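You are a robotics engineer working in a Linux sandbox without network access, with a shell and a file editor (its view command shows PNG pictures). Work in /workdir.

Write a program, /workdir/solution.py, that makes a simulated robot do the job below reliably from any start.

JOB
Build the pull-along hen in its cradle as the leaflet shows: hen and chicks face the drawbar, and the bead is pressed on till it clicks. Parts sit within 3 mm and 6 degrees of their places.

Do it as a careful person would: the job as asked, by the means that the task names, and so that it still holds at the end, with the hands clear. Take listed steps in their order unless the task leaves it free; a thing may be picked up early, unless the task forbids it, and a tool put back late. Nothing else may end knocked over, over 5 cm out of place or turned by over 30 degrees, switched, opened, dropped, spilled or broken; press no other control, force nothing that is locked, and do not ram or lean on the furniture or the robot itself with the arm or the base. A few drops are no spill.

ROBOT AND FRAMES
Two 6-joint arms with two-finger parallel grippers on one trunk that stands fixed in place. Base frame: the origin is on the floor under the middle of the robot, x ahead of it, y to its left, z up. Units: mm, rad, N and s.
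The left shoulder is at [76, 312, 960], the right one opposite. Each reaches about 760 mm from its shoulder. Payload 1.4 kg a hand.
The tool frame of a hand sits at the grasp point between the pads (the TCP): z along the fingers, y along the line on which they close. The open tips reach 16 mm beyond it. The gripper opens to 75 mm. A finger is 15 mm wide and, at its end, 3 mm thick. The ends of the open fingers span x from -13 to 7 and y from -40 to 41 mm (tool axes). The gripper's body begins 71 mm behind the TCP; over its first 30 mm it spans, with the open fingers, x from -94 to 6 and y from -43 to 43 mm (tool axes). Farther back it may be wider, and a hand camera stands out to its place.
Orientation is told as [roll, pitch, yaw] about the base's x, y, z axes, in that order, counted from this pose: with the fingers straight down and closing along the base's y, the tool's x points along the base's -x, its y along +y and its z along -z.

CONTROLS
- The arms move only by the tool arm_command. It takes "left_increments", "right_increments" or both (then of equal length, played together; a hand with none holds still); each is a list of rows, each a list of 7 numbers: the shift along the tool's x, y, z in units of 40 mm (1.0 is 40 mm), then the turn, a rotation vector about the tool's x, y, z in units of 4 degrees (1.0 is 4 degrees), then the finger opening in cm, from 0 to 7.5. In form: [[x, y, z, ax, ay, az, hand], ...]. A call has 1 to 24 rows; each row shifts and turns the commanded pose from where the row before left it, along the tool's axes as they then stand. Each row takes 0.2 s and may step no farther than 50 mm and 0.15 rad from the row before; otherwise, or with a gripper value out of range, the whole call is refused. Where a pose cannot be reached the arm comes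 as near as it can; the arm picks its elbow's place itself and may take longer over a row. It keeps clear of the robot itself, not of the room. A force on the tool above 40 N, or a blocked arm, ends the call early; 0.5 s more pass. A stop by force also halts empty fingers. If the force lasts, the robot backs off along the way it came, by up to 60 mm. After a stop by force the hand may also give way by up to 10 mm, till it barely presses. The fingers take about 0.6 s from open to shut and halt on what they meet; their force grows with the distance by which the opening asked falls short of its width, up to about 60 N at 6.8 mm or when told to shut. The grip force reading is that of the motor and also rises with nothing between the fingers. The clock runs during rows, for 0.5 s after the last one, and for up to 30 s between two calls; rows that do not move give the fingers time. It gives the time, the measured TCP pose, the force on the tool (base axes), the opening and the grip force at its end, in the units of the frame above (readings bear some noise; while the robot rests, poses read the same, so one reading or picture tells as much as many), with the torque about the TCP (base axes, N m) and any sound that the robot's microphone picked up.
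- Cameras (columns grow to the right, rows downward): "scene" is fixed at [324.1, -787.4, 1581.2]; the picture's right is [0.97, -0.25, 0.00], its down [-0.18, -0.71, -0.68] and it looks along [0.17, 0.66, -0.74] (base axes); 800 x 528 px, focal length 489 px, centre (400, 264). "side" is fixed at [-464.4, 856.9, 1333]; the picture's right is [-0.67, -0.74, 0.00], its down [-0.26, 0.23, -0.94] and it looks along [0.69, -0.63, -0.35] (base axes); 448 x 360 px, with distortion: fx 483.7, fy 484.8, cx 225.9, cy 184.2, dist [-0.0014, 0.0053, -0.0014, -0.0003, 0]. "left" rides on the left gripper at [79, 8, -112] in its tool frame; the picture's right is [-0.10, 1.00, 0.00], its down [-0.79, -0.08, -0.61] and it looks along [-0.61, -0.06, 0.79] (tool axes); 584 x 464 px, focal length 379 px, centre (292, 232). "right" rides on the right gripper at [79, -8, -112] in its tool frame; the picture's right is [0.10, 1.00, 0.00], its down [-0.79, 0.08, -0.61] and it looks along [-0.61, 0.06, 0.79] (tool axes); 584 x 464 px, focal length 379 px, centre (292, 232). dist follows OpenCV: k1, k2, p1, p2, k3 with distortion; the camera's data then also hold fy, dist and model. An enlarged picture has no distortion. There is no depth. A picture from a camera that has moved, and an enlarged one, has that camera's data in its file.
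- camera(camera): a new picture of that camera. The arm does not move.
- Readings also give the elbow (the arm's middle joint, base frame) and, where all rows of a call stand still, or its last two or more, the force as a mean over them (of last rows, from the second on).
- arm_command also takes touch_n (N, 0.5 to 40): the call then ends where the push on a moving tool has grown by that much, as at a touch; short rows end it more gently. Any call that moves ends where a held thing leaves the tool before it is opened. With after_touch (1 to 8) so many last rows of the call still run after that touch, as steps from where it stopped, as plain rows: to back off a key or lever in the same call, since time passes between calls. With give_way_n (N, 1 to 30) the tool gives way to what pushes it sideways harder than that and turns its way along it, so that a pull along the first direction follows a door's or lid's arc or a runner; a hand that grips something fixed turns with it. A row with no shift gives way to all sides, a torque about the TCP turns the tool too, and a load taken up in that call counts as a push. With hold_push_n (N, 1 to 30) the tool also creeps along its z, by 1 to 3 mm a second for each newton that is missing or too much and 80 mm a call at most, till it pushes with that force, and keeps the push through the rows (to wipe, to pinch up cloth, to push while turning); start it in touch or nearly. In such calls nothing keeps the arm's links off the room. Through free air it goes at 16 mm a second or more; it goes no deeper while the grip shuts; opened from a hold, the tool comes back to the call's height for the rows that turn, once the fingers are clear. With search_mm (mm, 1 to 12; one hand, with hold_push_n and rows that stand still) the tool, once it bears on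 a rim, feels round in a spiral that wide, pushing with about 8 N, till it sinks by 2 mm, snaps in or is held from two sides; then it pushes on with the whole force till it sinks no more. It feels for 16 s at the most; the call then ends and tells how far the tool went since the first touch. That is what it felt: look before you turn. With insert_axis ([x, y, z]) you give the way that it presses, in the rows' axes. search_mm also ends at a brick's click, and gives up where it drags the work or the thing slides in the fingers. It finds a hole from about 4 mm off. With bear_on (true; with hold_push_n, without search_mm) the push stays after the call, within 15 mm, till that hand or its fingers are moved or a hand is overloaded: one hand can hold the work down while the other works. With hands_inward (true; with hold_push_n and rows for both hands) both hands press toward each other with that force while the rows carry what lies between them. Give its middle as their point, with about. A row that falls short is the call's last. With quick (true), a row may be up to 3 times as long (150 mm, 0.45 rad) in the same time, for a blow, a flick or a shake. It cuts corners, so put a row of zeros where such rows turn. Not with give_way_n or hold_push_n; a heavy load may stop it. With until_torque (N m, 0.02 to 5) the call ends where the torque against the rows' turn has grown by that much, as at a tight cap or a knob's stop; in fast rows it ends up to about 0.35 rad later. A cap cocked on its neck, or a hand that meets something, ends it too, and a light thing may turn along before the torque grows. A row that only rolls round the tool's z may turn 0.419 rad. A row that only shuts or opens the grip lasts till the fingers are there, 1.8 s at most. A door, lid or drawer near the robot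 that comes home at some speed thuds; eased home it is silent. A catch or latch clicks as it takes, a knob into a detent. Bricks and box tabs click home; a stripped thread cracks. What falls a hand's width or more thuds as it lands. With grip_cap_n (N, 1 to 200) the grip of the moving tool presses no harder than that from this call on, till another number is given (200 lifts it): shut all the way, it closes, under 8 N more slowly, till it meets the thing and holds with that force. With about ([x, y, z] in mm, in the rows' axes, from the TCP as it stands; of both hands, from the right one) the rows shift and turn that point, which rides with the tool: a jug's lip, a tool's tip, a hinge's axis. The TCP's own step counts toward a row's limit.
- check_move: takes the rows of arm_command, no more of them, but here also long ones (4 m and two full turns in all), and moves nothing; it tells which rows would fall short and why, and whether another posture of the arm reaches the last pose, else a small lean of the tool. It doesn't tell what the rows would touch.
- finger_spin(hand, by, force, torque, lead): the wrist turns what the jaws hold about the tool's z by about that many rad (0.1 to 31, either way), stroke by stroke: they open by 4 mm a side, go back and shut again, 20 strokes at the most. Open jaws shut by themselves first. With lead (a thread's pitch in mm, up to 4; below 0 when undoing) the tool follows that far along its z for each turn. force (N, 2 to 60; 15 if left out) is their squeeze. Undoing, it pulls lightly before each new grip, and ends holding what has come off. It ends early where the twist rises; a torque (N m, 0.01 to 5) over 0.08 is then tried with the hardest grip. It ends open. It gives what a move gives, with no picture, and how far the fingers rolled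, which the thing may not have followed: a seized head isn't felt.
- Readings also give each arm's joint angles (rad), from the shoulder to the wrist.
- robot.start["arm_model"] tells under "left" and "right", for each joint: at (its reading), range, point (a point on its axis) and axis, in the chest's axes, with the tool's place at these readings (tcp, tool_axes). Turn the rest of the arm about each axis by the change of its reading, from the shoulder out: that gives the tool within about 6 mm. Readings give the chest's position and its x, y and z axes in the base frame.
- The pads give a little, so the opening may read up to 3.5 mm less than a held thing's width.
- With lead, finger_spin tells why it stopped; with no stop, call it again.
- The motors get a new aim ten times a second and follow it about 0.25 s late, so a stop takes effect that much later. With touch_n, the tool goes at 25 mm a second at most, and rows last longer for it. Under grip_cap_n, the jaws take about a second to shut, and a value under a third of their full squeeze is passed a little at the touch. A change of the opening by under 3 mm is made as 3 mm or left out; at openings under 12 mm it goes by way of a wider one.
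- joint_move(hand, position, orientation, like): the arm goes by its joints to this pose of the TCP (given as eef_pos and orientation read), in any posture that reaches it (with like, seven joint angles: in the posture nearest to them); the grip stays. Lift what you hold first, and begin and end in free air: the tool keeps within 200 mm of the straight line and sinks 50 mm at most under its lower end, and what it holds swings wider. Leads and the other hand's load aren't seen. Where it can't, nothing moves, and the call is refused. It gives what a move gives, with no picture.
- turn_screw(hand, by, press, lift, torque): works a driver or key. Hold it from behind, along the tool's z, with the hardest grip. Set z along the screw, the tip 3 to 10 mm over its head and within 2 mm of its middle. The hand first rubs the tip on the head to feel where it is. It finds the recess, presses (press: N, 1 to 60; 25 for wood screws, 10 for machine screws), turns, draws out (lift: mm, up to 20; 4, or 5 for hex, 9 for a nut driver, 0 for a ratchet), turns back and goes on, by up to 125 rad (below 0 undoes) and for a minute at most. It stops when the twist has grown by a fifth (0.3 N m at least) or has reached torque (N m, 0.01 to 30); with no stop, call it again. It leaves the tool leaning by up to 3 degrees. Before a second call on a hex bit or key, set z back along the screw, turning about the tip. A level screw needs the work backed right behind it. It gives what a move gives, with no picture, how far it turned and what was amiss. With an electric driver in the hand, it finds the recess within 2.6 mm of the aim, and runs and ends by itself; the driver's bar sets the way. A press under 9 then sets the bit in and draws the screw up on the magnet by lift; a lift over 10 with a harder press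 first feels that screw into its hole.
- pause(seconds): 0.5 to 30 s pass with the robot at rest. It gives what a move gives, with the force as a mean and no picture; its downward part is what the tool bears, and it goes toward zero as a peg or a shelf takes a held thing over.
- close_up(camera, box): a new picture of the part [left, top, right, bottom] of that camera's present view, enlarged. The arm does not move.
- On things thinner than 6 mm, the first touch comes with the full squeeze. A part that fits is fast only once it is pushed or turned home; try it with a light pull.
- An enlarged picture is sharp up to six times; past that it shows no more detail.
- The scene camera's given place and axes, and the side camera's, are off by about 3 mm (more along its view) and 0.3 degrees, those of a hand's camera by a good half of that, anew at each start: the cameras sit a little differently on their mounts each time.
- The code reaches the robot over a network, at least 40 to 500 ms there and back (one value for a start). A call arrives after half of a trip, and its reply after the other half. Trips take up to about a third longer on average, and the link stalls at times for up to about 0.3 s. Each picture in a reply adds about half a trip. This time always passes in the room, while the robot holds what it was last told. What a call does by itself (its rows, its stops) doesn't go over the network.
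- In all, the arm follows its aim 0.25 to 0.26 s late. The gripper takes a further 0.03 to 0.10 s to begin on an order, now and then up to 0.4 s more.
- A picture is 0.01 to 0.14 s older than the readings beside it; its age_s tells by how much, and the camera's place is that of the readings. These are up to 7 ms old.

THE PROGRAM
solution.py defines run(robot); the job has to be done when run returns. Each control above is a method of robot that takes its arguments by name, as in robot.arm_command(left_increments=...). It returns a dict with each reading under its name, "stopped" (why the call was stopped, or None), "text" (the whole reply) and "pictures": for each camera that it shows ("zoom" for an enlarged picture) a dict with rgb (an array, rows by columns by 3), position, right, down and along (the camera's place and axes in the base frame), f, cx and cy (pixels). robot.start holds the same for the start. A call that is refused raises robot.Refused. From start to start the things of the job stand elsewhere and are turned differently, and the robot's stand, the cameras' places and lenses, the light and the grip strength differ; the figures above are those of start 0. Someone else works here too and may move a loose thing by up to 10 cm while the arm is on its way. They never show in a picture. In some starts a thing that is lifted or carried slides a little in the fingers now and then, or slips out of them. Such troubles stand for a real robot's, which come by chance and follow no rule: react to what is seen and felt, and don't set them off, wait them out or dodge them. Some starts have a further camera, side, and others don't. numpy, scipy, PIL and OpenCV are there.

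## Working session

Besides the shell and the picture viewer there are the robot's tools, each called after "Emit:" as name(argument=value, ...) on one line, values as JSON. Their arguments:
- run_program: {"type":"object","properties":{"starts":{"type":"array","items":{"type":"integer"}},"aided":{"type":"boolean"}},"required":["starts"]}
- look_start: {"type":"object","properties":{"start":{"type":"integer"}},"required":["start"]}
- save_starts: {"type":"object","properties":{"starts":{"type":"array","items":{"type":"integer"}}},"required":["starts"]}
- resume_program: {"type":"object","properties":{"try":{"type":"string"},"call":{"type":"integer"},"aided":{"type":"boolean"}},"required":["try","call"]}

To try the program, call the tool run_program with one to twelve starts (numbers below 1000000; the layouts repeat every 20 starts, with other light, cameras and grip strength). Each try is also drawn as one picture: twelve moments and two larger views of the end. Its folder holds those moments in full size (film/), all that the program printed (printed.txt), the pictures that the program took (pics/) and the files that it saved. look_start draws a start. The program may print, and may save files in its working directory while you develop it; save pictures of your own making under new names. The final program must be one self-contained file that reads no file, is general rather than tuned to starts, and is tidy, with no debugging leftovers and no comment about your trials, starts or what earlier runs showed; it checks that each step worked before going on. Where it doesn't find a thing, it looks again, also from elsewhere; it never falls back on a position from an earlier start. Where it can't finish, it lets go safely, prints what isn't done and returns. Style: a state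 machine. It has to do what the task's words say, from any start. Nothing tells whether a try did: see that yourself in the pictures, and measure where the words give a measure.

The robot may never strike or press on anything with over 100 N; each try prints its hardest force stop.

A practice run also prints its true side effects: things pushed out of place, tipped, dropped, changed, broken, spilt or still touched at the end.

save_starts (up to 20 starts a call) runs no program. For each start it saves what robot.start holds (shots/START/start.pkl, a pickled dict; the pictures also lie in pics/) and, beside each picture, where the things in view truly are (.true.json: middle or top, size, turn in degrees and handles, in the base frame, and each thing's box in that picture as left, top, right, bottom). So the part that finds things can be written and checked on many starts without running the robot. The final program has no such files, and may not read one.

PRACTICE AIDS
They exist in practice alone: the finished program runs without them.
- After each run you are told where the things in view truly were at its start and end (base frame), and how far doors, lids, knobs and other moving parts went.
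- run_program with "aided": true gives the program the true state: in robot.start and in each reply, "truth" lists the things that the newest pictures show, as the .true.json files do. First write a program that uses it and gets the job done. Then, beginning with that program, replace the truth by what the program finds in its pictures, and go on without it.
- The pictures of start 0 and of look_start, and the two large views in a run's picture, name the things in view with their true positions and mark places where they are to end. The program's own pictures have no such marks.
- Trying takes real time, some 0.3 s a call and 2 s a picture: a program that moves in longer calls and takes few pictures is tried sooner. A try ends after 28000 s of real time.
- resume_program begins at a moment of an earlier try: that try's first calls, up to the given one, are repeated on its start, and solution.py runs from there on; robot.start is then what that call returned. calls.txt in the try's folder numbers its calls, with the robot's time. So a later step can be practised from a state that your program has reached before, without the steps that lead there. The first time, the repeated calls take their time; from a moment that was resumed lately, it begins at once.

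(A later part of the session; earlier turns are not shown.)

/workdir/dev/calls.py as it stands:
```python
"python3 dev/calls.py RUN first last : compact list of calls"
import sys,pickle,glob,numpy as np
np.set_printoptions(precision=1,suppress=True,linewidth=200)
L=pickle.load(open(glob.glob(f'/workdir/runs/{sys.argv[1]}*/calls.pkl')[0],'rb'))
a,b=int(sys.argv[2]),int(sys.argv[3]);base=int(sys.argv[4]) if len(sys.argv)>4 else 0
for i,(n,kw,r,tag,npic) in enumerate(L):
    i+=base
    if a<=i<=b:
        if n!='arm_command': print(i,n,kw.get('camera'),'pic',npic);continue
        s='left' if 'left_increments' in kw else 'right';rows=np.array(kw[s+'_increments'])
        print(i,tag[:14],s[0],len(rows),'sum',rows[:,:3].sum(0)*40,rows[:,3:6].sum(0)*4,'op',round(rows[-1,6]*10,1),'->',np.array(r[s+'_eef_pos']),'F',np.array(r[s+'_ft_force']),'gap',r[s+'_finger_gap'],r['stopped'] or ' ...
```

```bash
cd /workdir && cat src/m_job.py
```

```text
# ---------------------------------------------------------------- fitting a part

GRIP_FORCE, PAD_GIVE = 45.0, 1.7
ENTRY, HOME, GENTLE = 4.6, 1.6, 3.0
ON_GRIP = np.array([1.3, 0.7, 1.3])
IN_HAND, SEATED = spread([0.6, 0.3, 0.6], [0.6, 1.5, 0.6]), spread(0.4, 1.0)
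ASIDES = 0.9 * np.array([(0, 0), (0, 0), (1, 0), (-1, 0), (0, 1), (0, -1)])
FORCES = (1.5, 3, 5, 8, 12, 17, 22, 27, 32)
SIDEWAYS_FORCE = 12.0


class Fitting:
    """The part in a hand on its way into a seat. Its progress is told in mm short of home."""

    def __init__(self, cell, part, move):
        self.cell, self.part, self.arm, self.seat = cell, part, move.arm, move.seat
        likeness = nearest_likeness(part.kind, move.pose)
        part.put(self.arm, part.local @ inv(likeness), IN_HAND)
        final, out = move.pose @ inv(likeness), self.seat.local_out
        self.stop, self.lean = final[:3, 3] @ out, final[:3, :3]
        self.hover = self.seat.depth + HOVER
        self.front = out * (part.shape.points @ out).min()
        self.planned_hold, self.tries, self.force = part.local, 0, 0.0
        self.observed, self.backed, self.rest = False, not self.seat.hold, cell.chassis.local
        self.arm.heard = ""

    def aim(self, short):
        """The tool's pose with the part so far short of home."""
        aside = ASIDES[self.tries] @ np.eye(3)[self.seat.local_out == 0]
        return self.seat.pose @ frame(short * self.seat.local_out + aside, self.lean) @ inv(self.part.local)

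    @property
    def tip(self):
        """The end of the part that goes in first, in the tool's frame."""
        return place(self.part.local, self.front)

    @property
    def mouth(self):
        return place(self.seat.pose, self.front + self.seat.depth * self.seat.local_out)

    @property
    def short(self):
        return self.seat.misfit(self.part.pose)[0]

    @property
    def slid(self):
        mm, degrees = apart(inv(self.planned_hold), inv(self.part.local))
        return mm > 3 or degrees > 7

    @property
    def arrived(self):
        if self.part.kind == "bead":
            return "snap" in self.arm.heard or "click" in self.arm.heard
        return self.short < self.stop + (1.5 if self.stop or self.seat is not self.seat.whole else 0.7)

    def watch(self):
        """Looks at the part and its seat; also with the fixed cameras after a miss, or while a hand's cannot."""
        names, blind = [self.arm.side, self.arm.other.side], not self.cell.cameras[self.arm.side].covers(self.mouth)
        if self.tries or blind or not self.observed or self.arm.other.pressing:
            names += onlookers(self.cell, self.mouth, [self.part])
        self.part.loosen(IN_HAND / 2)
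        if blind:
            self.cell.look(names[:1], [self.part])
        marks = [thing for thing in self.cell.riding_on(self.seat.host) if thing.kind in FEATHERS and self.part.kind in FEATHERS]
        if self.cell.look(names, [*stack(self.seat.host), *marks, self.part], self.mouth)[-1] is False:
            raise Missing(self.part)

    def settle(self, short, within):
        """Brings the part so far short of home, and within so many mm of its line."""
        self.arm.settle(self.aim(short), within + 2 * np.abs(self.seat.local_out), self.tip, self.seat.pose[:3, :3])

    def advance(self, step, force):
        """Pushes the part on, and tells how far it went."""
        before, self.force = self.short, force
        self.arm.press(self.aim(max(before - step, self.stop - 0.8)), -force * self.seat.out, self.tip, pace=2.5)
        self.seat.host.jostle()
        return before - self.short

    def ease(self):
        """Lets a chassis that has been tipped sink back, so that it does not fling the part off when that is let go."""
        chassis = self.cell.chassis
        for _ in range(3):
            if apart(self.rest, chassis.local)[1] > 1:
                self.arm.go(chassis.parent.pose @ self.rest @ inv(chassis.pose) @ self.arm.pose, pace=2.5, pressing=True)
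                chassis.loosen(chassis.wander)
                self.cell.look([*self.cell.arms], stack(self.seat.host), self.mouth)


# ---------------------------------------------------------------- the job

MOST_SETBACKS, MOST_GRASPS = 8, 9


class State(Enum):
    SURVEY = auto()
    CHOOSE = auto()
    REACH = auto()
    GRASP = auto()
    DRAG = auto()
    ROUTE = auto()
    APPROACH = auto()
    LINE_UP = auto()
    ENTER = auto()
    PUSH = auto()
    RELEASE = auto()
    CHECK = auto()
    TAMP = auto()
    SQUEEZE = auto()
    INSPECT = auto()
    RECOVER = auto()
    SEARCH = auto()
    PUT_DOWN = auto()
    FINISH = auto()
    DONE = auto()


class Verdict(Enum):
    GOOD = auto()
    AMISS = auto()
    GONE = auto()


PRESSED_BY = {"pin": State.TAMP, "wing": State.SQUEEZE}
LOCKED_BY = {"wheel": "pin", "bar": "bead"}


class Job:
    """The state machine: each state is a method of the same name, which gives the next state."""

    def __init__(self, robot):
        self.cell = Cell(robot)
        self.seats = unpack(self.cell)
        self.setbacks, self.grasps, self.inspections = Counter(), Counter(), 0
        self.doubted, self.dragged = set(), set()
        self.seat = self.part = self.move = self.fitting = self.attempt = None
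        self.suspect = self.vouched = None

    def run(self, state=State.SURVEY):
        while state is not State.DONE:
            try:
                state = getattr(self, state.name.lower())()
            except (Setback, self.cell.robot.Refused) as trouble:
                print(f"{state.name}: {trouble}")
                self.setbacks[self.seat] += 1
                self.suspect = getattr(trouble, "thing", self.suspect)
                if self.attempt:
                    self.attempt[0].mishaps += [self.attempt[1]] * (4 if isinstance(trouble, Impasse) else 1)
                state = State.RECOVER if self.setbacks[self.seat] < MOST_SETBACKS + 4 else State.DONE
        left = [seat.name for seat in self.seats if not seat.done]
        print("Not done: " + ", ".join(left) if left else "The hen is built.")

    @property
    def held(self):
        return next((thing for thing in self.cell.things if thing.holder), None)

    def survey(self):
        """Finds the things, and learns the errors of both arms from them."""
        cell, scene = self.cell, self.cell.cameras["scene"]
        roots = [thing for thing in cell.things if thing.parent is None]
        for shot in itertools.chain([(scene, scene.view(cell.robot.start["pictures"]["scene"]))], overviews(cell)):
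            if shot[0].parent:
                known = [thing for thing in (*roots, cell.chassis) if thing.known]
                known.sort(key=lambda thing: (thing.kind not in FIXTURES, apart(thing.pose, shot[0].pose)[0]))
                for node in [shot[0].parent] + known:
                    cell.measure([shot], node)
            for thing in roots:
                if not thing.found and (thing.kind in FIXTURES or shot[0].parent):
                    find(cell, shot, thing, *next(grounds(cell, thing)))
        return State.CHOOSE

    def best_move(self, parts):
        """The part that is easiest to bring to the seat, and what to do with it first."""
        relays = [seat.perch for seat in self.seats
                  if seat.kind == self.seat.kind and seat.kind in PERCHES and not (seat.part or seat.perch.part)]
        for least in (0.4, -1.0, -2.5):
            best, chosen = Move(), None
            for part in parts:
                move = Routes(self.cell, part, least).first_move(self.seat, relays, best.cost)
                if move.cost < best.cost:
                    best, chosen = move, part
            if chosen:
                return chosen, best
        return None, None

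    def choose(self):
        """Takes up the leaflet's next seat."""
        seat = next((seat for seat in self.seats if not seat.done), None)
        if seat is not self.seat:
            for arm in self.cell.arms.values():
                arm.mishaps.clear()
        self.seat, self.fitting, self.attempt = seat, None, None
        if self.setbacks[seat] >= MOST_SETBACKS:
            return State.FINISH
        if seat is None:
            return State.INSPECT
        if seat in self.doubted:
            self.doubted.remove(seat)
            self.part = seat.part
            return State.CHECK
        if seat.part and seat.kind in PRESSED_BY and self.setbacks[seat] % 4 < 3:
            self.part = seat.part
            return PRESSED_BY[seat.kind]
        spare = [thing for thing in self.cell.things
                 if thing.kind == seat.kind and not (thing.seat and thing.seat in self.seats)]
        begun = [thing for thing in spare if not thing.seat or thing.seat.whole in self.seats]
        parts = [seat.part] if seat.part else begun or spare
        lost = [thing for thing in lineage(seat.host) + lineage(parts[0]) if not thing.found]
        if lost:
            self.suspect = lost[0]
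            return State.SEARCH
        self.part, self.move = self.best_move([part for part in parts if part.known])
        tray = parts[0].parent
        if self.part is None and tray and tray.kind in TRAY_LAYOUT and tray not in self.dragged:
            self.part, self.move = dragging_move(self.cell, parts[0])
        if self.part is None:
            raise Setback(f"there is no way to bring the {seat.name}")
        return State.REACH

    def grasp_pose(self, back=0.0):
        return self.part.pose @ self.move.grip @ frame(-back * Z)

    def sight(self):
        """Looks at the part that is about to be taken. One that a search has just vouched for may show badly."""
        arm, nodes = self.move.arm, stack(self.part)
        seen = self.cell.look([arm.side] + [arm.other.side] * bool(self.part.holder), nodes)
        if seen[-1] is False and nodes[seen.index(False)] is not self.vouched:
            raise Missing(nodes[seen.index(False)])

    def reach(self):
        """Brings the open hand before the part, wherever that is."""
        cell, part, arm = self.cell, self.part, self.move.arm
        if part.holder:
            travel(cell, part.holder, self.move.meeting)
        self.attempt = arm, self.grasp_pose()
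        set_opening(cell, arm, self.move.width + TAKING_PLAY)
        travel(cell, arm, self.grasp_pose(BACK_OFF), short=45)
        expected = part.pose
        self.sight()
        if apart(expected, part.pose)[0] > 12 and not part.holder:
            return State.CHOOSE
        travel(cell, arm, self.grasp_pose(BACK_OFF))
        if part.seat and part.seat.hold and not hold_down(cell, arm.other, -part.seat.hold, [self.grasp_pose(), arm.pose]):
            raise Impasse("there is no room to hold the chassis down")
        return State.GRASP

    def grasp(self):
        """Closes on the part, frees it from its place or the other hand, and sees how it is held."""
        cell, part, arm = self.cell, self.part, self.move.arm
        giver, part.handled = part.holder, True
        self.grasps[self.seat] += 1
        self.setbacks[self.seat] += self.grasps[self.seat] > MOST_GRASPS
        for _ in range(3):
            arm.settle(self.grasp_pose(BACK_OFF - 8), (3, 2, 4))
            self.sight()
            if apart(arm.pose, self.grasp_pose(BACK_OFF - 8))[0] < 7:
                break
        arm.escape = -BACK_OFF * self.grasp_pose()[:3, 2]
        arm.go(self.grasp_pose(12), pace=6)
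        arm.go(self.grasp_pose(3), pace=5)
        arm.settle(self.grasp_pose(), ON_GRIP)
        arm.shut(GRIP_FORCE)
        self.vouched = None
        if self.misheld:
            raise Setback(f"the {part.kind} is not held as planned")
        if self.move.drag is not None:
            return State.DRAG
        arm.escape = None if giver else way_out(part.seat, part.pose)
        seat, pose, taken = part.seat, part.pose, arm.pose
        part.jostle()
        part.unseat()
        part.put(arm, inv(self.move.grip), spread(1, 3))
        if seat is self.seat and not seat.hold and seat.entered(pose) and self.setbacks[seat] % 3:
            likeness = nearest_likeness(part.kind, inv(seat.pose) @ pose)
            self.fitting = Fitting(cell, part, Move(arm=arm, seat=seat, pose=likeness))
            self.fitting.watch()
            self.fitting.advance(0.0, FORCES[0])
            return State.PUSH
        if giver:
            giver.escape = -BACK_OFF * giver.pose[:3, 2]
            giver.spread_to(giver.gap + PAD_GIVE + LEAVING_PLAY)
        arm.get_clear()
        arm.other.get_clear()
        if seat and arm.gap > 3 and self.misheld and not self.stays(seat.host):
            arm.go(taken, pace=4, pressing=True)
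            arm.escape = -BACK_OFF * taken[:3, 2]
            seat.receive(part, SHIFTED)
            raise Setback(f"the {part.kind} has jammed in its place")
        if cell.look([arm.side] + [arm.other.side] * bool(giver), [part]) == [False]:
            raise Missing(part)
        return State.ROUTE

    @property
    def misheld(self):
        return abs(self.move.arm.gap + PAD_GIVE - self.move.width) > 2.5

    def stays(self, host):
        """Whether the pictures show a host where it was."""
        before = host.pose
        return self.cell.look([self.move.arm.side], [host]) != [False] and apart(before, host.pose)[0] < 4

    def drag(self):
        """Moves a tray a little by the part in the fingers."""
        arm, tray = self.move.arm, self.part.parent
        self.dragged.add(tray)
        start = arm.pose
        for share in np.linspace(0.1, 1, 10):
            arm.go(between(start, self.move.drag @ start, share), pace=5)
        arm.pressing = True
        arm.relax()
        done = arm.pose @ inv(start)
        at = self.part.pose[:3, 3]
        tray.put(None, frame(place(done, at) * [1, 1, 0], turn(Z, yaw_of(done))) @ frame(at * [-1, -1, 0]) @ tray.pose, on_table(4, 2))
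        arm.spread_to(arm.gap + PAD_GIVE + TAKING_PLAY)
        arm.escape = -BACK_OFF * arm.pose[:3, 2]
        arm.get_clear()
        self.sight()
        return State.CHOOSE

    def route(self):
        """Chooses the next move by how the part lies in the hand."""
        self.held.holder.other.get_clear()
        self.part, self.move = self.best_move([self.held])
        if self.part is None or self.setbacks[self.seat] >= MOST_SETBACKS:
            self.setbacks[self.seat] += 1
            return State.PUT_DOWN
        return State.APPROACH if self.move.grip is None else State.REACH

    def approach(self):
        """Brings the part before its seat, with the other hand's camera watching."""
        cell, arm = self.cell, self.move.arm
        fitting = self.fitting = Fitting(cell, self.part, self.move)
        self.attempt = arm, fitting.aim(fitting.stop)
        travel(cell, arm, fitting.aim(fitting.hover), short=20)
        own = unit(cell.cameras[arm.side].pose[:3, 3] - fitting.mouth)
        fitting.observed = post_observer(cell, arm.other, fitting.mouth, [self.part, fitting.seat.host],
                                         [own, fitting.seat.out + 0.5 * own],
                                         work=[fitting.aim(fitting.hover), fitting.aim(fitting.stop)])
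        fitting.watch()
        if fitting.slid:
            return State.ROUTE
        travel(cell, arm, fitting.aim(fitting.hover))
        return State.LINE_UP

    def line_up(self):
        """Corrects the hand until the pictures agree that the part is before the seat."""
        fitting = self.fitting
        arm, seat = fitting.arm, fitting.seat
        for _ in range(3):
            aim = fitting.aim(fitting.hover)
            fitting.settle(fitting.hover, 1.5)
            fitting.watch()
            if fitting.slid:
                return State.ROUTE
            if strides(aim, fitting.aim(fitting.hover)) < 2.5:
                break
        if not fitting.backed and hold_down(self.cell, arm.other, seat.hold, [arm.pose, fitting.aim(fitting.stop)]):
            fitting.backed = True
            fitting.watch()
        return State.ENTER

    def enter(self):
        """Puts the part in by the first few mm, or draws it back to try a little to one side.

        A seat that leans away at the first touch is followed once.
        """
        fitting = self.fitting
        arm, seat = fitting.arm, fitting.seat
        arm.escape, start = (ENTRY + HOVER) * seat.out, seat.depth + 2.5
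        arm.go(fitting.aim(start), pace=4)
        for _ in range(2):
            fitting.settle(start, 0.65)
            mouth = fitting.mouth
            fitting.advance(fitting.short - seat.depth + ENTRY, 2.0 * abs(seat.hold))
            fitting.watch()
            if seat.entered(self.part.pose):
                return State.PUSH
            if (mouth - fitting.mouth) @ seat.out < 2 or fitting.slid:
                break
            start = fitting.short
        arm.get_clear()
        self.part.loosen(SLID / 4)
        fitting.tries += 1
        if fitting.tries == 3:
            self.cell.distrust()
        if fitting.tries == len(ASIDES):
            raise Setback(f"the {seat.kind} does not go in")
        return State.LINE_UP

    def push(self):
        """Pushes no harder than it takes to bring the part home."""
        fitting = self.fitting
        most = GENTLE if not fitting.backed else FORCES[-1] if fitting.seat.local_out[2] else SIDEWAYS_FORCE
        for force in (force for force in FORCES if force <= most):
            while not fitting.arrived and fitting.advance(4.0, force) > 1.2:
                pass
            if fitting.arrived:
                fitting.watch()
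                if fitting.arrived or fitting.slid:
                    break
        return State.RELEASE

    def release(self):
        fitting, part = self.fitting, self.part
        arm, seat, short = fitting.arm, fitting.seat, max(fitting.short, 0)
        if fitting.force > GENTLE:
            arm.press(arm.pose, -GENTLE / 2 * seat.out, fitting.tip)
        fitting.ease()
        arm.spread_to(arm.gap + PAD_GIVE + LEAVING_PLAY)
        arm.escape, arm.pressing = -BACK_OFF * arm.pose[:3, 2], False
        seat.receive(part, SEATED, short)
        part.loosen(spread(0.5 + 0.5 * short * np.abs(seat.local_out), 1.5 + 2.5 * np.abs(seat.local_out)))
        arm.get_clear()
        seat.host.jostle()
        if part.kind == "bead" and not fitting.arrived:
            raise Setback("the bead did not click")
        return State.CHECK

    def judge(self, seat, names):
        """Looks how the part in a seat sits; None if the pictures do not tell."""
        seen = self.cell.look(names, stack(seat.part), seat.middle, max(WINDOW, seat.part.shape.radius + 15))[-1]
        if not seen:
            return None if seen is None else Verdict.GONE
        short, aside, degrees = seat.misfit(seat.part.pose)
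        loose = 1 if seat is seat.whole else 3
        excess, doubt = short - loose * HOME, doubt_between(seat.part, seat.host, seat.pose)
        depth_doubt, turn_doubt = (np.sqrt(seat.local_out @ doubt[k:k + 3, k:k + 3] @ seat.local_out) for k in (0, 3))
        if depth_doubt > max(0.6, abs(excess) / 1.5) or seat.kind in FEATHERS and turn_doubt > 1.5 * DEGREE:
            return None
        return Verdict.GOOD if excess < 0 and aside < 2.2 * loose and degrees < 4.5 * loose else Verdict.AMISS

    def views_of(self, seat):
        """Cameras that may show the part in a seat, the handiest first."""
        cell = self.cell
        yield [*cell.arms]
        yield onlookers(cell, seat.middle, [seat.part])
        for arm in cell.arms.values():
            arm.get_clear()
        for arm in sorted(cell.arms.values(), key=lambda arm: np.linalg.norm(arm.chain.foot - seat.middle)):
            if post_observer(cell, arm, seat.middle, [seat.part], [seat.out]):
                yield [arm.side]

    def check(self):
        """Sees how the part sits now that it has been let go; a bad finding takes a second opinion."""
        seat, fitting, self.fitting = self.part.seat, self.fitting, None
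        if fitting and seat is self.seat and seat.kind in PRESSED_BY and seat.misfit(self.part.pose)[0] > HOME:
            return PRESSED_BY[seat.kind]
        verdicts = []
        for names in self.views_of(seat):
            verdicts += filter(None, [self.judge(seat, names)])
            if Verdict.GOOD in verdicts or verdicts.count(Verdict.AMISS) > 1:
                break
        for arm in self.cell.arms.values():
            arm.get_clear()
        if Verdict.GOOD in verdicts or not verdicts:
            seat.done = seat is seat.whole
            return State.CHOOSE
        if self.locked(seat):
            self.setbacks[seat] = MOST_SETBACKS
        elif Verdict.AMISS not in verdicts:
            raise Missing(self.part)
        raise Setback(f"the {seat.name} does not sit well")

    def locked(self, seat):
        """Whether later parts keep this one from being taken up again."""
        later = [other for other in self.seats[self.seats.index(seat.whole) + 1:] if other.part]
        return any(other.host is seat.part or LOCKED_BY.get(seat.kind) == other.kind
                   and np.linalg.norm(other.middle - seat.middle) < 40 for other in later)

    def tamp(self):
        """Presses a pin home with shut fingertips, harder if that has failed before."""
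        cell, pin, seat = self.cell, self.part, self.seat

        def head():
            return place(pin.pose, PIN_LENGTH * Z)

        plans = []
        for arm in (arm for arm in cell.arms.values() if arm.escape is None):
            other = arm.other
            pose, cost = bearing_pose(cell, arm, [head()], [other.pose if other.pressing else other.pose_at(PARKED)])
            if pose is not None and (other.pressing or holding_pose(cell, other, seat.hold, [pose]) is not None):
                plans.append((cost, arm, pose))
        if not plans:
            raise Setback("there is no room to press the pin home")
        _, arm, pose = min(plans, key=lambda plan: plan[0])
        self.attempt = arm, pose
        come_to_bear(cell, arm, pose)
        if not arm.other.pressing and not hold_down(cell, arm.other, seat.hold, [pose]):
            raise Impasse("there is no room to hold the chassis down")
        cell.look([arm.side], stack(pin))
        tip = fingertip(pose)
        pose = frame(head() + 2 * pose[:3, 2] * [1, 1, 0] - pose[:3, :3] @ tip, pose[:3, :3])
        arm.settle(shifted(pose, 3 * Z), (0.8, 0.8, 2), tip, np.eye(3))
        arm.go(pose, pace=5, pressing=True)
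        for force in FORCES[2:None if self.setbacks[seat] else -2]:
            miss = arm.miss(pose, tip)
            if np.linalg.norm(miss[:2]) > 6 or miss[2] < -seat.misfit(pin.pose)[0] - 1:
                break
            arm.press(shifted(pose, min(miss[2] - 1, 0) * Z), -force * Z, tip)
        seat.receive(pin, SEATED)
        pin.loosen(spread([0, 0, 3], 0))
        arm.get_clear()
        seat.host.jostle()
        return State.CHECK

    def squeeze(self):
        """Presses the wings home between the fingers, across the hen."""
        cell, seat = self.cell, self.seat
        hen = seat.host
        wings = [other for other in self.seats if other.kind == "wing" and other.part]
        flanks = np.array([flank(hen, wings, side) for side in (1, -1)])
        (high, low), now = flanks.T[0] * [1, -1], flanks.T[1] * [1, -1]
        middle = (high + low + now.sum()) / 4
        grips = squeezing_grips(middle, high - low)
        obstacles = cell.obstacles([wing.part for wing in wings] + [hen])
        opening = 2 * np.abs(now - middle).max() + TAKING_PLAY
        plans = [(*best_grip(grips, [Stop(arm, grips, hen.pose[None], 0, 0 * Z, opening - high + low, obstacles, 0.4)])[:2], arm)
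                 for arm in cell.arms.values()]
        cost, grip, arm = min(plans, key=lambda plan: plan[0])
        if np.isinf(cost):
            raise Setback("there is no way to press the wings on")
        for each in cell.arms.values():
            each.get_clear()
        self.part, self.move = hen, Move(cost, arm, grips.frames[grip])
        self.attempt = arm, self.grasp_pose()
        set_opening(cell, arm, opening)
        travel(cell, arm, self.grasp_pose(BACK_OFF + 10))
        self.sight()
        arm.escape = -(BACK_OFF + 10) * arm.pose[:3, 2]
        arm.go(self.grasp_pose(5), pace=6)
        arm.settle(self.grasp_pose(), ON_GRIP)
        arm.shut(GRIP_FORCE)
        arm.spread_to(arm.gap + PAD_GIVE + TAKING_PLAY)
        for wing in wings:
            wing.receive(wing.part, SEATED)
            wing.part.loosen(spread([2, 0, 0], 0))
        arm.get_clear()
        hen.jostle()
        self.part = seat.part
        return State.CHECK

    def inspect(self):
        """Looks over the finished toy; whatever is amiss is taken up again."""
        self.inspections += 1
        if self.inspections > 2:
            return State.FINISH
        cell = self.cell
        for side, y in (("left", 90), ("right", -90)):
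            post_observer(cell, cell.arms[side], place(cell.chassis.pose, (0, y, 40)), [cell.chassis], [Z], (280, 400))
        for seat in self.seats:
            seat.part.loosen(SEATED / 2 + spread(0, 2.0 * np.abs(seat.local_out)))
            nearest = "left" if seat.middle[1] > cell.chassis.pose[1, 3] else "right"
            verdict = (self.judge(seat, [nearest]) or self.judge(seat, [cell.arms[nearest].other.side])
                       or self.judge(seat, onlookers(cell, seat.middle, [seat.part])))
            if verdict in (Verdict.AMISS, Verdict.GONE):
                seat.done = False
                self.doubted.add(seat)
        return State.CHOOSE if self.doubted else State.FINISH

    def recover(self):
        """Gets both hands clear after a setback, and finds out what they still hold."""
        cell, part, fitting = self.cell, self.held, self.fitting
        if part and part.holder.gap < 3:
            self.suspect = part
            part.put(None, part.pose, STILL)
            part.found, part = False, None
        if part and fitting and fitting.arm.escape is not None and fitting.short < fitting.seat.depth - 3:
            self.suspect = None
            return State.RELEASE
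        for arm in sorted(cell.arms.values(), key=lambda arm: arm.pressing):
            if arm.opening == 0 and arm.gap > 3 and not (part and part.holder is arm):
                arm.spread_to(arm.gap + PAD_GIVE + TAKING_PLAY)
            arm.get_clear()
        self.fitting = None
        if self.setbacks[self.seat] >= MOST_SETBACKS:
            return State.PUT_DOWN if part else State.FINISH
        if part and self.suspect is part and self.setbacks[self.seat] % 3 == 0:
            return State.PUT_DOWN
        if part:
            self.suspect = None
            return State.ROUTE
        return State.SEARCH if self.suspect else State.CHOOSE

    def search(self):
        cell, thing, self.suspect = self.cell, self.suspect, None
        near = thing.pose[:3, 3] if np.any(thing.base[:2, 3]) or thing.parent else None
        if near is not None:
            near[2] = min(near[2], CHASSIS_TOP)
        if thing.seat:
            thing.seat.done = False
        thing.unseat()
        if thing is cell.chassis:
            thing = thing.parent
        seats = {thing.origin, self.seat, self.seat and self.seat.kind in PERCHES and self.seat.perch}
        seats = [seat for seat in seats if seat and seat.kind == thing.kind and not seat.part and seat.host.known]
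        thing.found, before = False, thing.pose
        if not search_for(cell, thing, near, seats):
            self.setbacks[self.seat] += 3
            raise Setback(f"the {thing.kind} is nowhere to be seen")
        self.vouched = thing if apart(before, thing.pose)[0] < 3 else None
        return State.CHOOSE

    def put_down(self):
        """Lays the held part on the table, to take it anew or to leave it there."""
        part = self.held
        arm = part.holder
        pose = laying_pose(self.cell, part)
        travel(self.cell, arm, shifted(pose, 25 * Z))
        arm.go(pose, pace=5)
        arm.spread_to(arm.gap + PAD_GIVE + TAKING_PLAY)
        part.put(None, part.pose, STILL)
        part.origin, self.suspect, arm.escape = None, part, 50 * Z
        arm.get_clear()
        return State.SEARCH if self.setbacks[self.seat] < MOST_SETBACKS else State.FINISH

    def finish(self):
        for arm in self.cell.arms.values():
            park(self.cell, arm)
        return State.DONE


def run(robot):
    Job(robot).run()
```

```bash
cd /workdir && cat dev/v; dev/v 053_start36 395 517 | cut -c1-230 | head -150
```

```text
#!/usr/bin/env python3
"dev/v RUN a b [f] : log between calls a and b; f = with fits"
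import sys,re,glob
L=open(glob.glob(f'/workdir/runs/{sys.argv[1]}*')[0]+'/log.txt').read().split('\n');a,b=int(sys.argv[2]),int(sys.argv[3]);n=0
for l in L:
    m=re.match(r'== (\w+) \[(.*)\] call (\d+) pic (\d+)',l)
    if m: n=int(m[3]);l=f'= {m[1]} {n} p{m[4]}'
    if a<=n<=b and not l.startswith('CHECKP') and (not l.startswith('    #') or sys.argv[4:] and re.search(sys.argv[4],l)):
        l=re.sub(r'(\d\.\d)\d+' if not l.startswith('    #') else r'(?<!sup )(?<!sure )(?<!det )(\d\.\d)\d+',r'\1',l);l=re.sub(r' +',' ',l).replace('[ ','[').replace(' ]',']');l=re.sub(r'-?0\.0?(?=[] ])(?<![1-9]0\.)(?<![1-9]0\.0)','0',l);print(l[:170])
= release 395 p125
= check 398 p125
 judge rear left linchpin left right GOOD [0 0 -0.1 0.2 0.4 -0.3]
= choose 401 p126
 -> front right linchpin left cost 8.8 grip w 13.0 dir [0.7 0 -0.7]
= reach 401 p126
= grasp 405 p127
 in hand [0 0 -0.3 -0.3 0.2 0.2] gap 11.5 width 13.0
= route 414 p129
 -> front right linchpin left cost 7.3 put front right linchpin [0 0 8. 0 0 0]
= approach 414 p129
 watch [8.2 5.6 38.1 -1.8 -2.0 1.4] hold [-1.0 0.1 0.2 0.1 0.1 0] ch [-0.3 0.3 0]
= line_up 421 p131
 watch [1.2 -0.4 26.7 0 -0.1 0.1] hold [-0.8 0.1 0.1 0.2 0.1 0] ch [-0.2 0.1 0]
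 bear right 26.0 miss [-1.0 0.2 -0.6] z 795.9 dir [0 0 -0.9]
 watch [1.4 0 26.7 0 0 0] hold [-0.9 0.1 0.1 0.2 0.2 0] ch [-0.2 -0.4 0]
= enter 430 p134
 advance F 2.0 -> [1.0 -0.2 13.9 -0.2 -0.1 -0.2] read [-5.7 3.2 3.2]
 watch [1.1 -0.1 14.4 -0.3 -0.1 -0.2] hold [-0.9 0.1 0.1 0.2 0.2 0] ch [-0.2 -0.3 0]
= push 435 p135
 advance F 1.5 -> [1.6 1.7 12.9 0.1 -0.4 0] read [0.6 -2.7 8.8]
 advance F 1.5 -> [2.2 1.4 12.7 0.2 -0.3 0.1] read [-0.2 -1. 8.3]
 advance F 3 -> [2.3 0.9 11.9 0.1 -0.5 0] read [-6.5 3.3 7.7]
 advance F 5 -> [2.2 0 10.9 0 -0.7 0] read [-4.2 1.1 11.6]
 advance F 8 -> [3.0 0.4 10.6 0.1 -1.0 0.1] read [-5.7 2.7 13.3]
 advance F 12 -> [2.3 0.7 7.5 0.3 -0.7 0.2] read [1.5 -0.9 14.2]
 watch [1.4 -0.8 7.4 0.1 -0.9 0.2] hold [-0.9 0.1 0.1 0.2 0.2 0] ch [0.1 0.1 0]
= release 442 p136
= check 445 p136
= tamp 445 p136
 bear left 5.0 miss [2.2 -0.5 0.8] z 816.4 dir [0.6 -0.2 -0.7]
 bear left 8.0 miss [2.2 -1.1 0.9] z 816.4 dir [0.6 -0.2 -0.7]
 bear left 12.0 miss [1.9 -0.1 0.6] z 816.0 dir [0.6 -0.2 -0.7]
 bear left 17.0 miss [4.9 0.6 1.3] z 816.4 dir [0.6 -0.2 -0.7]
 bear left 22.0 miss [-5.7 13.5 -18.1] z 797.2 dir [0.6 -0.2 -0.7]
TAMP: the left arm was stopped: stopped in row 1 (right hand): the force on the tool passed its limit at 40 N (the readings are from after the stop); the commanded pose i
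= recover 458 p137
= choose 461 p137
= tamp 461 p137
 bear right 26.0 miss [-0.3 0.5 0.5] z 797.1 dir [0 0 -1.]
 bear left 5.0 miss [1.6 -1.1 1.6] z 815.5 dir [0.4 -0.5 -0.7]
 bear left 8.0 miss [2.4 -1.2 1.4] z 815.3 dir [0.4 -0.5 -0.7]
 bear left 12.0 miss [1.2 -1.4 0.9] z 814.8 dir [0.4 -0.5 -0.7]
TAMP: the left arm was stopped: stopped in row 5 (right hand): the force on the tool passed its limit at 40 N (the readings are from after the stop); the commanded pose i
= recover 475 p138
= choose 478 p138
= tamp 478 p138
 bear right 26.0 miss [-0.9 -1.0 0] z 796.6 dir [0.1 0 -0.9]
 bear left 5.0 miss [1.0 0.5 0.6] z 813.4 dir [0.7 0 -0.7]
 bear left 8.0 miss [2.8 0.4 1.1] z 813.6 dir [0.7 0 -0.7]
 bear left 12.0 miss [1.6 2.5 0.1] z 812.7 dir [0.7 0 -0.7]
 bear left 17.0 miss [3.1 2.5 0.8] z 812.6 dir [0.7 0 -0.7]
TAMP: the left arm was stopped: stopped in row 3 (right hand): the force on the tool passed its limit at 40 N (the readings are from after the stop); the commanded pose i
= recover 494 p139
= choose 497 p139
 -> front right linchpin left cost 18.7 grip w 13.0 dir [0.6 0 -0.7]
= reach 497 p139
 bear right 26.0 miss [-3.1 1.0 0] z 796.7 dir [0.1 0 -0.9]
= grasp 506 p140
GRASP: the pin is not where it was
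= recover 517 p142
Not done: front right linchpin, front left linchpin, drawbar, bead, hen, right wing, left wing, blue feather, orange feather, teal feather, comb, first chick, second chic
```

View /workdir/runs/053_start36/film.png

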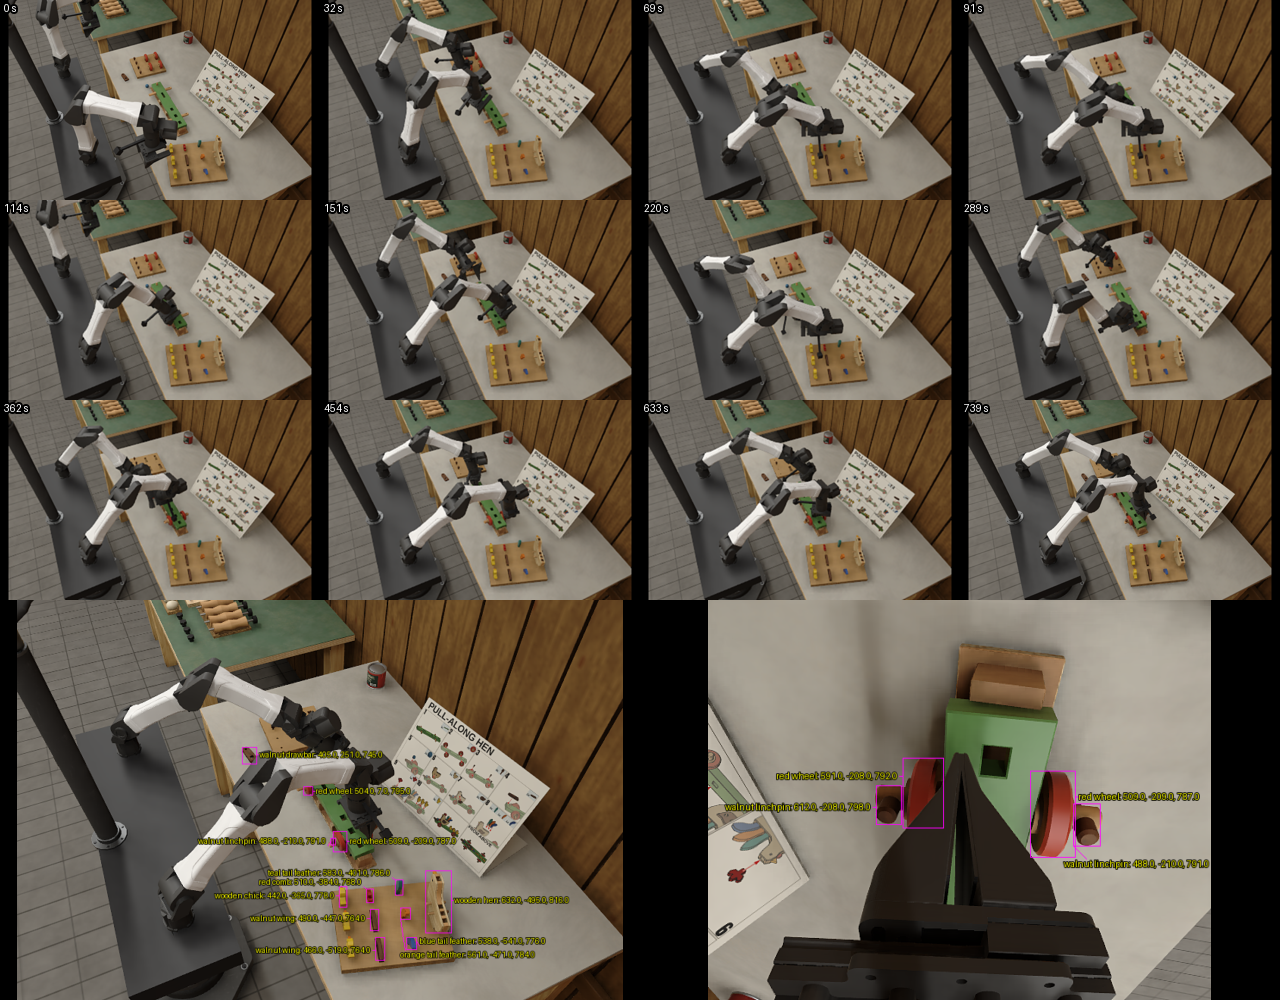

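```bash
cd /workdir && python3 dev/calls.py 053_start36 424 517 | cut -c1-200
```

```text
424 close_up right pic 133
425 line_up front  r 1 sum [0. 0. 0.] [0. 0. 0.] op 0.0 -> [ 561.2 -121.8  861. ] F [ 5.2 -0.3 -0.4] gap 0.0 
426 line_up front  r 17 sum [ 39.4 -69.3 -34.1] [51.6 14.8 84.6] op 0.0 -> [ 530.5 -206.2  841.4] F [-6.5 -1.7 -0.9] gap 0.0 
427 line_up front  r 6 sum [ 0.1  0.9 21.5] [-0.7 -0.1 -0.2] op 0.0 -> [ 532.5 -204.2  819.9] F [-2.1  0.4  1.3] gap 0.0 
428 line_up front  r 3 sum [-2.1 -1.1  3.1] [-0.2 -0.7 -0.1] op 0.0 -> [ 532.1 -204.5  814.9] F [7.1 1.8 0.6] gap 0.0 
429 line_up front  r 7 sum [ -7.  -18.7  29.4] [ 6.  -2.8 -1.1] op 0.0 -> [ 529.1 -206.3  807. ] F [-2.1  0.4 28. ] gap 0.0 
430 close_up left pic 134
431 enter front ri l 2 sum [ 2.4 -0.4  1.7] [ 0.  -0.1 -0.1] op 0.0 -> [609.8   8.5 830.2] F [ 2.7 -1.9 -0.1] gap 11.5 
432 enter front ri l 2 sum [-0.7  2.5  1. ] [-0.2 -0.  -0.2] op 0.0 -> [611.   10.1 830. ] F [ 2.4 -1.3  0.4] gap 11.5 
433 enter front ri l 2 sum [1.3 0.  0.4] [-0.   0.1  0. ] op 0.0 -> [610.2  11.3 827.1] F [ 4.1 -3.7  0. ] gap 11.5 
434 enter front ri l 9 sum [16.3  3.6  8.5] [-0.4  2.1  0.7] op 0.0 -> [611.   11.7 818.2] F [-5.7  3.2  3.2] gap 11.5 
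435 close_up left pic 135
436 push front rig l 4 sum [3.3 0.8 4. ] [-0.4 -0.2 -0.2] op 0.0 -> [610.6  11.9 817.2] F [ 0.6 -2.7  8.8] gap 11.5 
437 push front rig l 3 sum [-0.3 -3.1 -0.4] [ 0.5 -0.1 -0.1] op 0.0 -> [610.8  10.9 817.1] F [-0.2 -1.   8.3] gap 11.5 
438 push front rig l 5 sum [8.2 2.1 1.2] [-0.4  1.3  0.6] op 0.0 -> [610.4  10.7 815.5] F [-6.5  3.3  7.7] gap 11.5 
439 push front rig l 5 sum [7.5 2.2 1.5] [-0.3  1.3  0.4] op 0.0 -> [609.7  10.1 813.5] F [-4.2  1.1 11.6] gap 11.5 
440 push front rig l 6 sum [10.5  4.   2.2] [-0.5  2.   0.8] op 0.0 -> [609.9  11.3 811.8] F [-5.7  2.7 13.3] gap 11.5 
441 push front rig l 7 sum [13.5  4.5  2. ] [-0.6  2.7  0.9] op 0.0 -> [608.2  11.7 806.9] F [ 1.5 -0.9 14.2] gap 11.5 
442 close_up left pic 136
443 release front  l 9 sum [-43.6 -14.7  -7.8] [ 1.8 -9.1 -3.2] op 0.0 -> [610.3   8.9 811.6] F [-1.6  0.5  1.4] gap 11.5 
444 release front  l 1 sum [0. 0. 0.] [0. 0. 0.] op 20.2 -> [609.1   9.5 809.8] F [ 4.6 -2.7 -0.2] gap 20.5 
445 release front  l 6 sum [ -2.5   0.3 -29.8] [ 0.2 -1.2 -0.6] op 20.2 -> [587.4   9.2 829.8] F [ 5.9 -3.6 -0.8] gap 20.5 
446 tamp front rig l 1 sum [0. 0. 0.] [0. 0. 0.] op 0.0 -> [587.5   9.5 830.1] F [ 5.7 -4.  -2. ] gap 0.0 
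447 tamp front rig l 4 sum [-27.7   4.5  -1.4] [14.4  8.8  7.2] op 0.0 -> [609.9  16.1 852.9] F [-4.7  2.1 -0.4] gap 0.0 
448 tamp front rig l 6 sum [11.4  0.8 17. ] [-0.3 -0.6 -0.4] op 0.0 -> [608.1  13.9 831.7] F [-3.1  1.2 -0.7] gap 0.0 
449 tamp front rig l 2 sum [-0.8 -0.4 -1.8] [0.  0.3 0.4] op 0.0 -> [609.7  12.8 834.5] F [-5.5  3.7  0.4] gap 0.0 
450 camera left pic 137
451 tamp front rig l 3 sum [ 2.  -1.7  5.3] [0.3 0.2 0.1] op 0.0 -> [610.8  10.2 830.3] F [0.1 1.5 1. ] gap 0.0 
452 tamp front rig l 2 sum [-1.1  3.8  2.9] [-0.1 -0.6 -0.3] op 0.0 -> [614.2  12.5 827.5] F [ 6.5 -4.6  0.5] gap 0.0 
453 tamp front rig l 5 sum [21.3  7.6  3.4] [-1.7  4.1  0.7] op 0.0 -> [613.3  12.8 824.7] F [-5.1  1.7  5.6] gap 0.0 
454 tamp front rig l 3 sum [10.5  2.7  1.7] [-0.6  2.   0.4] op 0.0 -> [613.   13.1 823.3] F [-5.1  1.6  9.1] gap 0.0 
455 tamp front rig l 4 sum [13.   5.8  2.4] [-1.2  2.6  0.3] op 0.0 -> [611.4  13.8 821.2] F [-3.9  1.8 12.8] gap 0.0 
456 tamp front rig l 4 sum [17.   4.6  3.1] [-1.1  3.4  0.6] op 0.0 -> [613.1  15.  819. ] F [-2.4  1.2 15.5] gap 0.0 
457 tamp front rig l 4 sum [16.6  4.   2.6] [-0.8  3.5  0.5] op 0.0 -> [602.1  29.3 798.8] F [4.7 3.4 9.2] gap 0.0 
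458 tamp front rig l 4 sum [-66.6 -12.8 -11. ] [  2.4 -14.   -1.6] op 0.0 -> [590.6  41.2 789.2] F [-4.4  3.4  0.2] gap 0.0 stopped in row 1 (right hand): the force on the tool passed its limit at 40 
459 recover front  l 7 sum [-16.3  -2.5 -28.9] [ 0.1 -0.1  0.1] op 0.0 -> [586.3  41.8 817.4] F [ 0.9  1.  -2.1] gap 0.0 
460 recover front  r 3 sum [  7.5  22.7 -36.3] [-7.4  2.7  1. ] op 0.0 -> [ 534.4 -188.1  842.6] F [ 1.8 -0.5 -1.6] gap 0.0 
461 recover front  r 9 sum [  4.8  11.8 -41.5] [-1.9  1.2  0.3] op 0.0 -> [ 534.2 -185.2  884.8] F [-0.4  0.7 -1.8] gap 0.0 
462 tamp front rig l 10 sum [-30.4 -15.8  -2.8] [ 21.7 -10.6  34.7] op 0.0 -> [607.   14.9 842.7] F [-0.4 -0.1  1.8] gap 0.0 
463 tamp front rig l 5 sum [13.3  3.5 13.5] [-0.6 -0.1  0.2] op 0.0 -> [608.6  16.1 824.5] F [-5.7  2.5  2.7] gap 0.0 
464 tamp front rig r 9 sum [-45.3 -36.   33.8] [11.2 -4.9 43.1] op 0.0 -> [ 531.  -236.5  846.4] F [ 6.3  0.8 -0.1] gap 0.0 
465 tamp front rig r 7 sum [-4.4  1.  24.9] [ 0.2 -0.9 -0. ] op 0.0 -> [ 531.6 -239.1  822.4] F [2.1 0.1 0.3] gap 0.0 
466 tamp front rig r 2 sum [ 1.1  0.3 -2.6] [-0.2 -0.4 -0.5] op 0.0 -> [ 530.6 -238.2  822. ] F [ 7.4 -0.1 -1.1] gap 0.0 
467 tamp front rig r 5 sum [-2.2  0.  11. ] [ 0.3 -0.1  0.2] op 0.0 -> [ 531.4 -240.4  813.6] F [-2.3 -0.5  1.2] gap 0.0 
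468 tamp front rig r 7 sum [-19.5  -5.7  27.1] [ 2.5 -6.7  0.4] op 0.0 -> [ 529.8 -242.6  808.2] F [-2.8  0.1 25.3] gap 0.0 
469 camera left pic 138
470 tamp front rig l 3 sum [-5.7 -5.5 -3.2] [-0.1 -0.6  0. ] op 0.0 -> [606.4  12.5 825.3] F [ 2.9 -1.2 -2. ] gap 0.0 
471 tamp front rig l 3 sum [ 5.6 -0.3  3.9] [0.3 0.4 0.3] op 0.0 -> [607.2  11.5 823.8] F [ 3.  -1.1  3.1] gap 0.0 
472 tamp front rig l 5 sum [19.5 -3.3  1.8] [ 0.4  4.  -1.1] op 0.0 -> [606.4  12.4 821.9] F [ 2.4 -0.3  6. ] gap 0.0 
473 tamp front rig l 4 sum [12.9 -2.2  1.6] [ 0.3  2.4 -0.9] op 0.0 -> [606.8  13.  820.4] F [-4.7  1.8  8.6] gap 0.0 
474 tamp front rig l 4 sum [15.2 -2.4  1.8] [ 0.3  2.9 -0.8] op 0.0 -> [605.5  14.6 818. ] F [-3.4  1.4 13.2] gap 0.0 
475 tamp front rig l 5 sum [18.2 -2.1  2.1] [ 0.3  3.6 -1.1] op 0.0 -> [603.4  11.  813.1] F [ 0.1 -1.   1.9] gap 0.0 stopped in row 5 (right hand): the force on the tool passed its limit at 40 N (the
476 recover front  l 7 sum [-21.7   2.1 -25.3] [-0.2 -0.1 -0.1] op 0.0 -> [600.4  15.8 840.3] F [ 0.9 -1.7 -2.8] gap 0.0 
477 recover front  r 3 sum [ 22.4   6.6 -39.1] [-3.6  8.1 -0.3] op 0.0 -> [ 533.  -222.5  846.5] F [ 8.1  0.6 -0.2] gap 0.0 
478 recover front  r 9 sum [ 14.    1.6 -43. ] [-0.9  2.8 -0.1] op 0.0 -> [ 532.3 -216.8  889.7] F [-0.8  0.1 -1.8] gap 0.0 
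479 tamp front rig l 12 sum [-7.3 -6.7 -1.1] [-36.5  -4.4 -55.6] op 0.0 -> [606.   13.3 849.3] F [ 0.2 -1.1  1. ] gap 0.0 
480 tamp front rig l 5 sum [13.3 -1.  14.6] [1.1 0.  0.2] op 0.0 -> [605.6  11.1 828.3] F [ 2.7 -2.   1.2] gap 0.0 
481 tamp front rig l 3 sum [-8.4 -2.1 -4.1] [ 0.5 -0.7 -0.8] op 0.0 -> [608.9  11.  834. ] F [ 6.4 -3.8 -1.2] gap 0.0 
482 tamp front rig r 12 sum [-37.2 -36.   38.8] [ -3.1  -8.6 -63.2] op 0.0 -> [ 533.5 -259.4  844.1] F [ 6.3 -0.8 -0.7] gap 0.0 
483 tamp front rig r 6 sum [ 2.4 -4.4 23.1] [ 1.  -0.2 -0.2] op 0.0 -> [ 534.5 -260.1  823.4] F [-6.1  0.1 -0.1] gap 0.0 
484 tamp front rig r 2 sum [-0.6 -0.7 -0.7] [ 0.4 -0.2  0.2] op 0.0 -> [ 535.5 -261.3  823.4] F [-7.4  0.1 -0.4] gap 0.0 
485 tamp front rig r 5 sum [ 1.  -3.3  9.8] [ 0.2 -0.   0.1] op 0.0 -> [ 535.2 -263.1  814.1] F [-0.8  0.1  1. ] gap 0.0 
486 tamp front rig r 6 sum [  5.6 -19.4  21.2] [ 5.3  0.8 -1.2] op 0.0 -> [ 531.7 -265.3  807.6] F [-1.6  0.4 27.3] gap 0.0 
487 camera left pic 139
488 tamp front rig l 4 sum [5.3 2.5 8.8] [-0.5  0.2  0.1] op 0.0 -> [610.5  12.3 828.7] F [-1.   0.   0.7] gap 0.0 
489 tamp front rig l 2 sum [ 4.7 -0.4  1.1] [-0.1  0.3  0.4] op 0.0 -> [609.8  10.3 825.2] F [ 3.7 -2.4  1.3] gap 0.0 
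490 tamp front rig l 5 sum [20.2  9.5  3.6] [-1.3  3.6  2.3] op 0.0 -> [609.5  10.5 822.5] F [-2.3  1.5  7.1] gap 0.0 
491 tamp front rig l 3 sum [9.8 4.6 1.7] [-0.7  1.9  0.9] op 0.0 -> [610.8  11.2 821.1] F [2.3 0.3 9.8] gap 0.0 
492 tamp front rig l 4 sum [12.1  6.5  2.2] [-1.   2.5  1.1] op 0.0 -> [609.3  14.7 818.4] F [-2.6  3.3 13.4] gap 0.0 
493 tamp front rig l 5 sum [15.4  8.5  3.8] [-1.3  3.1  1.6] op 0.0 -> [610.   16.  815.8] F [ 0.6  1.7 18.1] gap 0.0 
494 tamp front rig l 4 sum [15.3  7.5  3.1] [-1.2  3.1  1.3] op 0.0 -> [607.6  23.8 808.4] F [-4.2  4.2  1.7] gap 0.0 stopped in row 3 (right hand): the force on the tool passed its limit at 40 N (the
495 recover front  l 7 sum [-21.6  -3.1 -25.2] [ 0.1 -0.   0.1] op 0.0 -> [603.8  23.6 834.1] F [ 1.3 -1.5 -1.2] gap 0.0 
496 recover front  r 3 sum [ -9.4  23.9 -31.8] [-6.4 -2.1  1.1] op 0.0 -> [ 542.1 -250.6  840.4] F [-1.   0.4 -1.6] gap 0.0 
497 recover front  r 9 sum [ -5.5  14.1 -39.5] [-2.  -0.2  0.5] op 0.0 -> [ 542.2 -246.8  883.8] F [-5.1 -0.1 -1.6] gap 0.0 
498 reach front ri l 1 sum [0. 0. 0.] [0. 0. 0.] op 23.0 -> [604.   22.5 835.5] F [-2.2  1.5 -0.9] gap 23.0 
499 reach front ri l 2 sum [ -4.4   2.3 -23. ] [1.5 1.3 1.8] op 23.0 -> [590.9  23.7 854.8] F [-1.8  1.8 -1.5] gap 23.0 
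500 camera left pic 140
501 reach front ri l 3 sum [23.9 -6.3 14.9] [ 8.1 -1.1  6.9] op 23.0 -> [583.7  14.6 827.7] F [-2.8  1.9 -1. ] gap 23.0 
502 reach front ri r 16 sum [ -1.7 -45.7  42.8] [   3.9   10.  -107.3] op 0.0 -> [ 567.3 -262.5  842.2] F [3.1 0.2 0.1] gap 0.0 
503 reach front ri r 6 sum [ 1.   2.4 22.7] [ 0.1  0.7 -0.3] op 0.0 -> [ 567.7 -261.6  820. ] F [ 0.3 -0.9  0.9] gap 0.0 
504 reach front ri r 2 sum [ 1.1  1.5 -0.8] [-0.5  0.5  0.1] op 0.0 -> [ 567.6 -262.7  819.9] F [-5.9 -1.4  0.2] gap 0.0 
505 reach front ri r 5 sum [ 3.4  0.4 10.2] [ 0.3 -0.   0.3] op 0.0 -> [ 566.2 -264.8  811.4] F [ 0.8 -0.1  2.2] gap 0.0 
506 reach front ri r 9 sum [-12.5  33.   27.7] [-8.  -5.2  1.7] op 0.0 -> [ 560.  -264.   803.2] F [ 1.6  0.1 25.6] gap 0.0 
507 grasp front ri l 4 sum [-0.8  2.6 11. ] [-0.7 -0.3 -0. ] op 23.0 -> [592.   14.5 823.5] F [-7.5  4.6  0.6] gap 23.0 
508 camera left pic 141
509 grasp front ri l 3 sum [ 1.5 -0.1  9.6] [ 0.1  0.3 -0.1] op 23.0 -> [598.7  14.4 816.8] F [-6.   3.6  0.8] gap 23.0 
510 grasp front ri l 3 sum [1.1 0.5 8.5] [-0.1  0.3  0.3] op 23.0 -> [604.4  13.9 810.8] F [-6.8  3.6  1.6] gap 23.0 
511 grasp front ri l 2 sum [-0.6  0.6  3.2] [-0.4 -0.2 -0.3] op 23.0 -> [606.7  14.3 808.9] F [ 1.2 -0.5  1.5] gap 23.0 
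512 grasp front ri l 1 sum [0. 0. 0.] [0. 0. 0.] op 0.0 -> [607.1  13.3 809.8] F [-4.8  2.1  3.8] gap 11.5 
513 grasp front ri l 2 sum [0. 0. 0.] [0. 0. 0.] op 0.0 -> [607.1  13.3 809.8] F [-4.7  3.   2.8] gap 11.5 
514 grasp front ri l 6 sum [-20.1  -4.1 -20.3] [ 0.4 -0.6 -0.3] op 0.0 -> [606.   12.5 826.3] F [ 2.1 -1.8 -8.1] gap 11.5 
515 grasp front ri r 3 sum [  8.8 -31.2 -35.6] [ 8.1  5.1 -1.6] op 0.0 -> [ 566.8 -264.9  813.7] F [ 7.8  2.  -0.1] gap 0.0 
516 grasp front ri r 7 sum [ -1.7  -2.9 -31.5] [-0.2 -0.1  0.1] op 0.0 -> [ 565.5 -264.2  844.1] F [ 1.4 -0.5 -2.4] gap 0.0 
517 camera left pic 142
```

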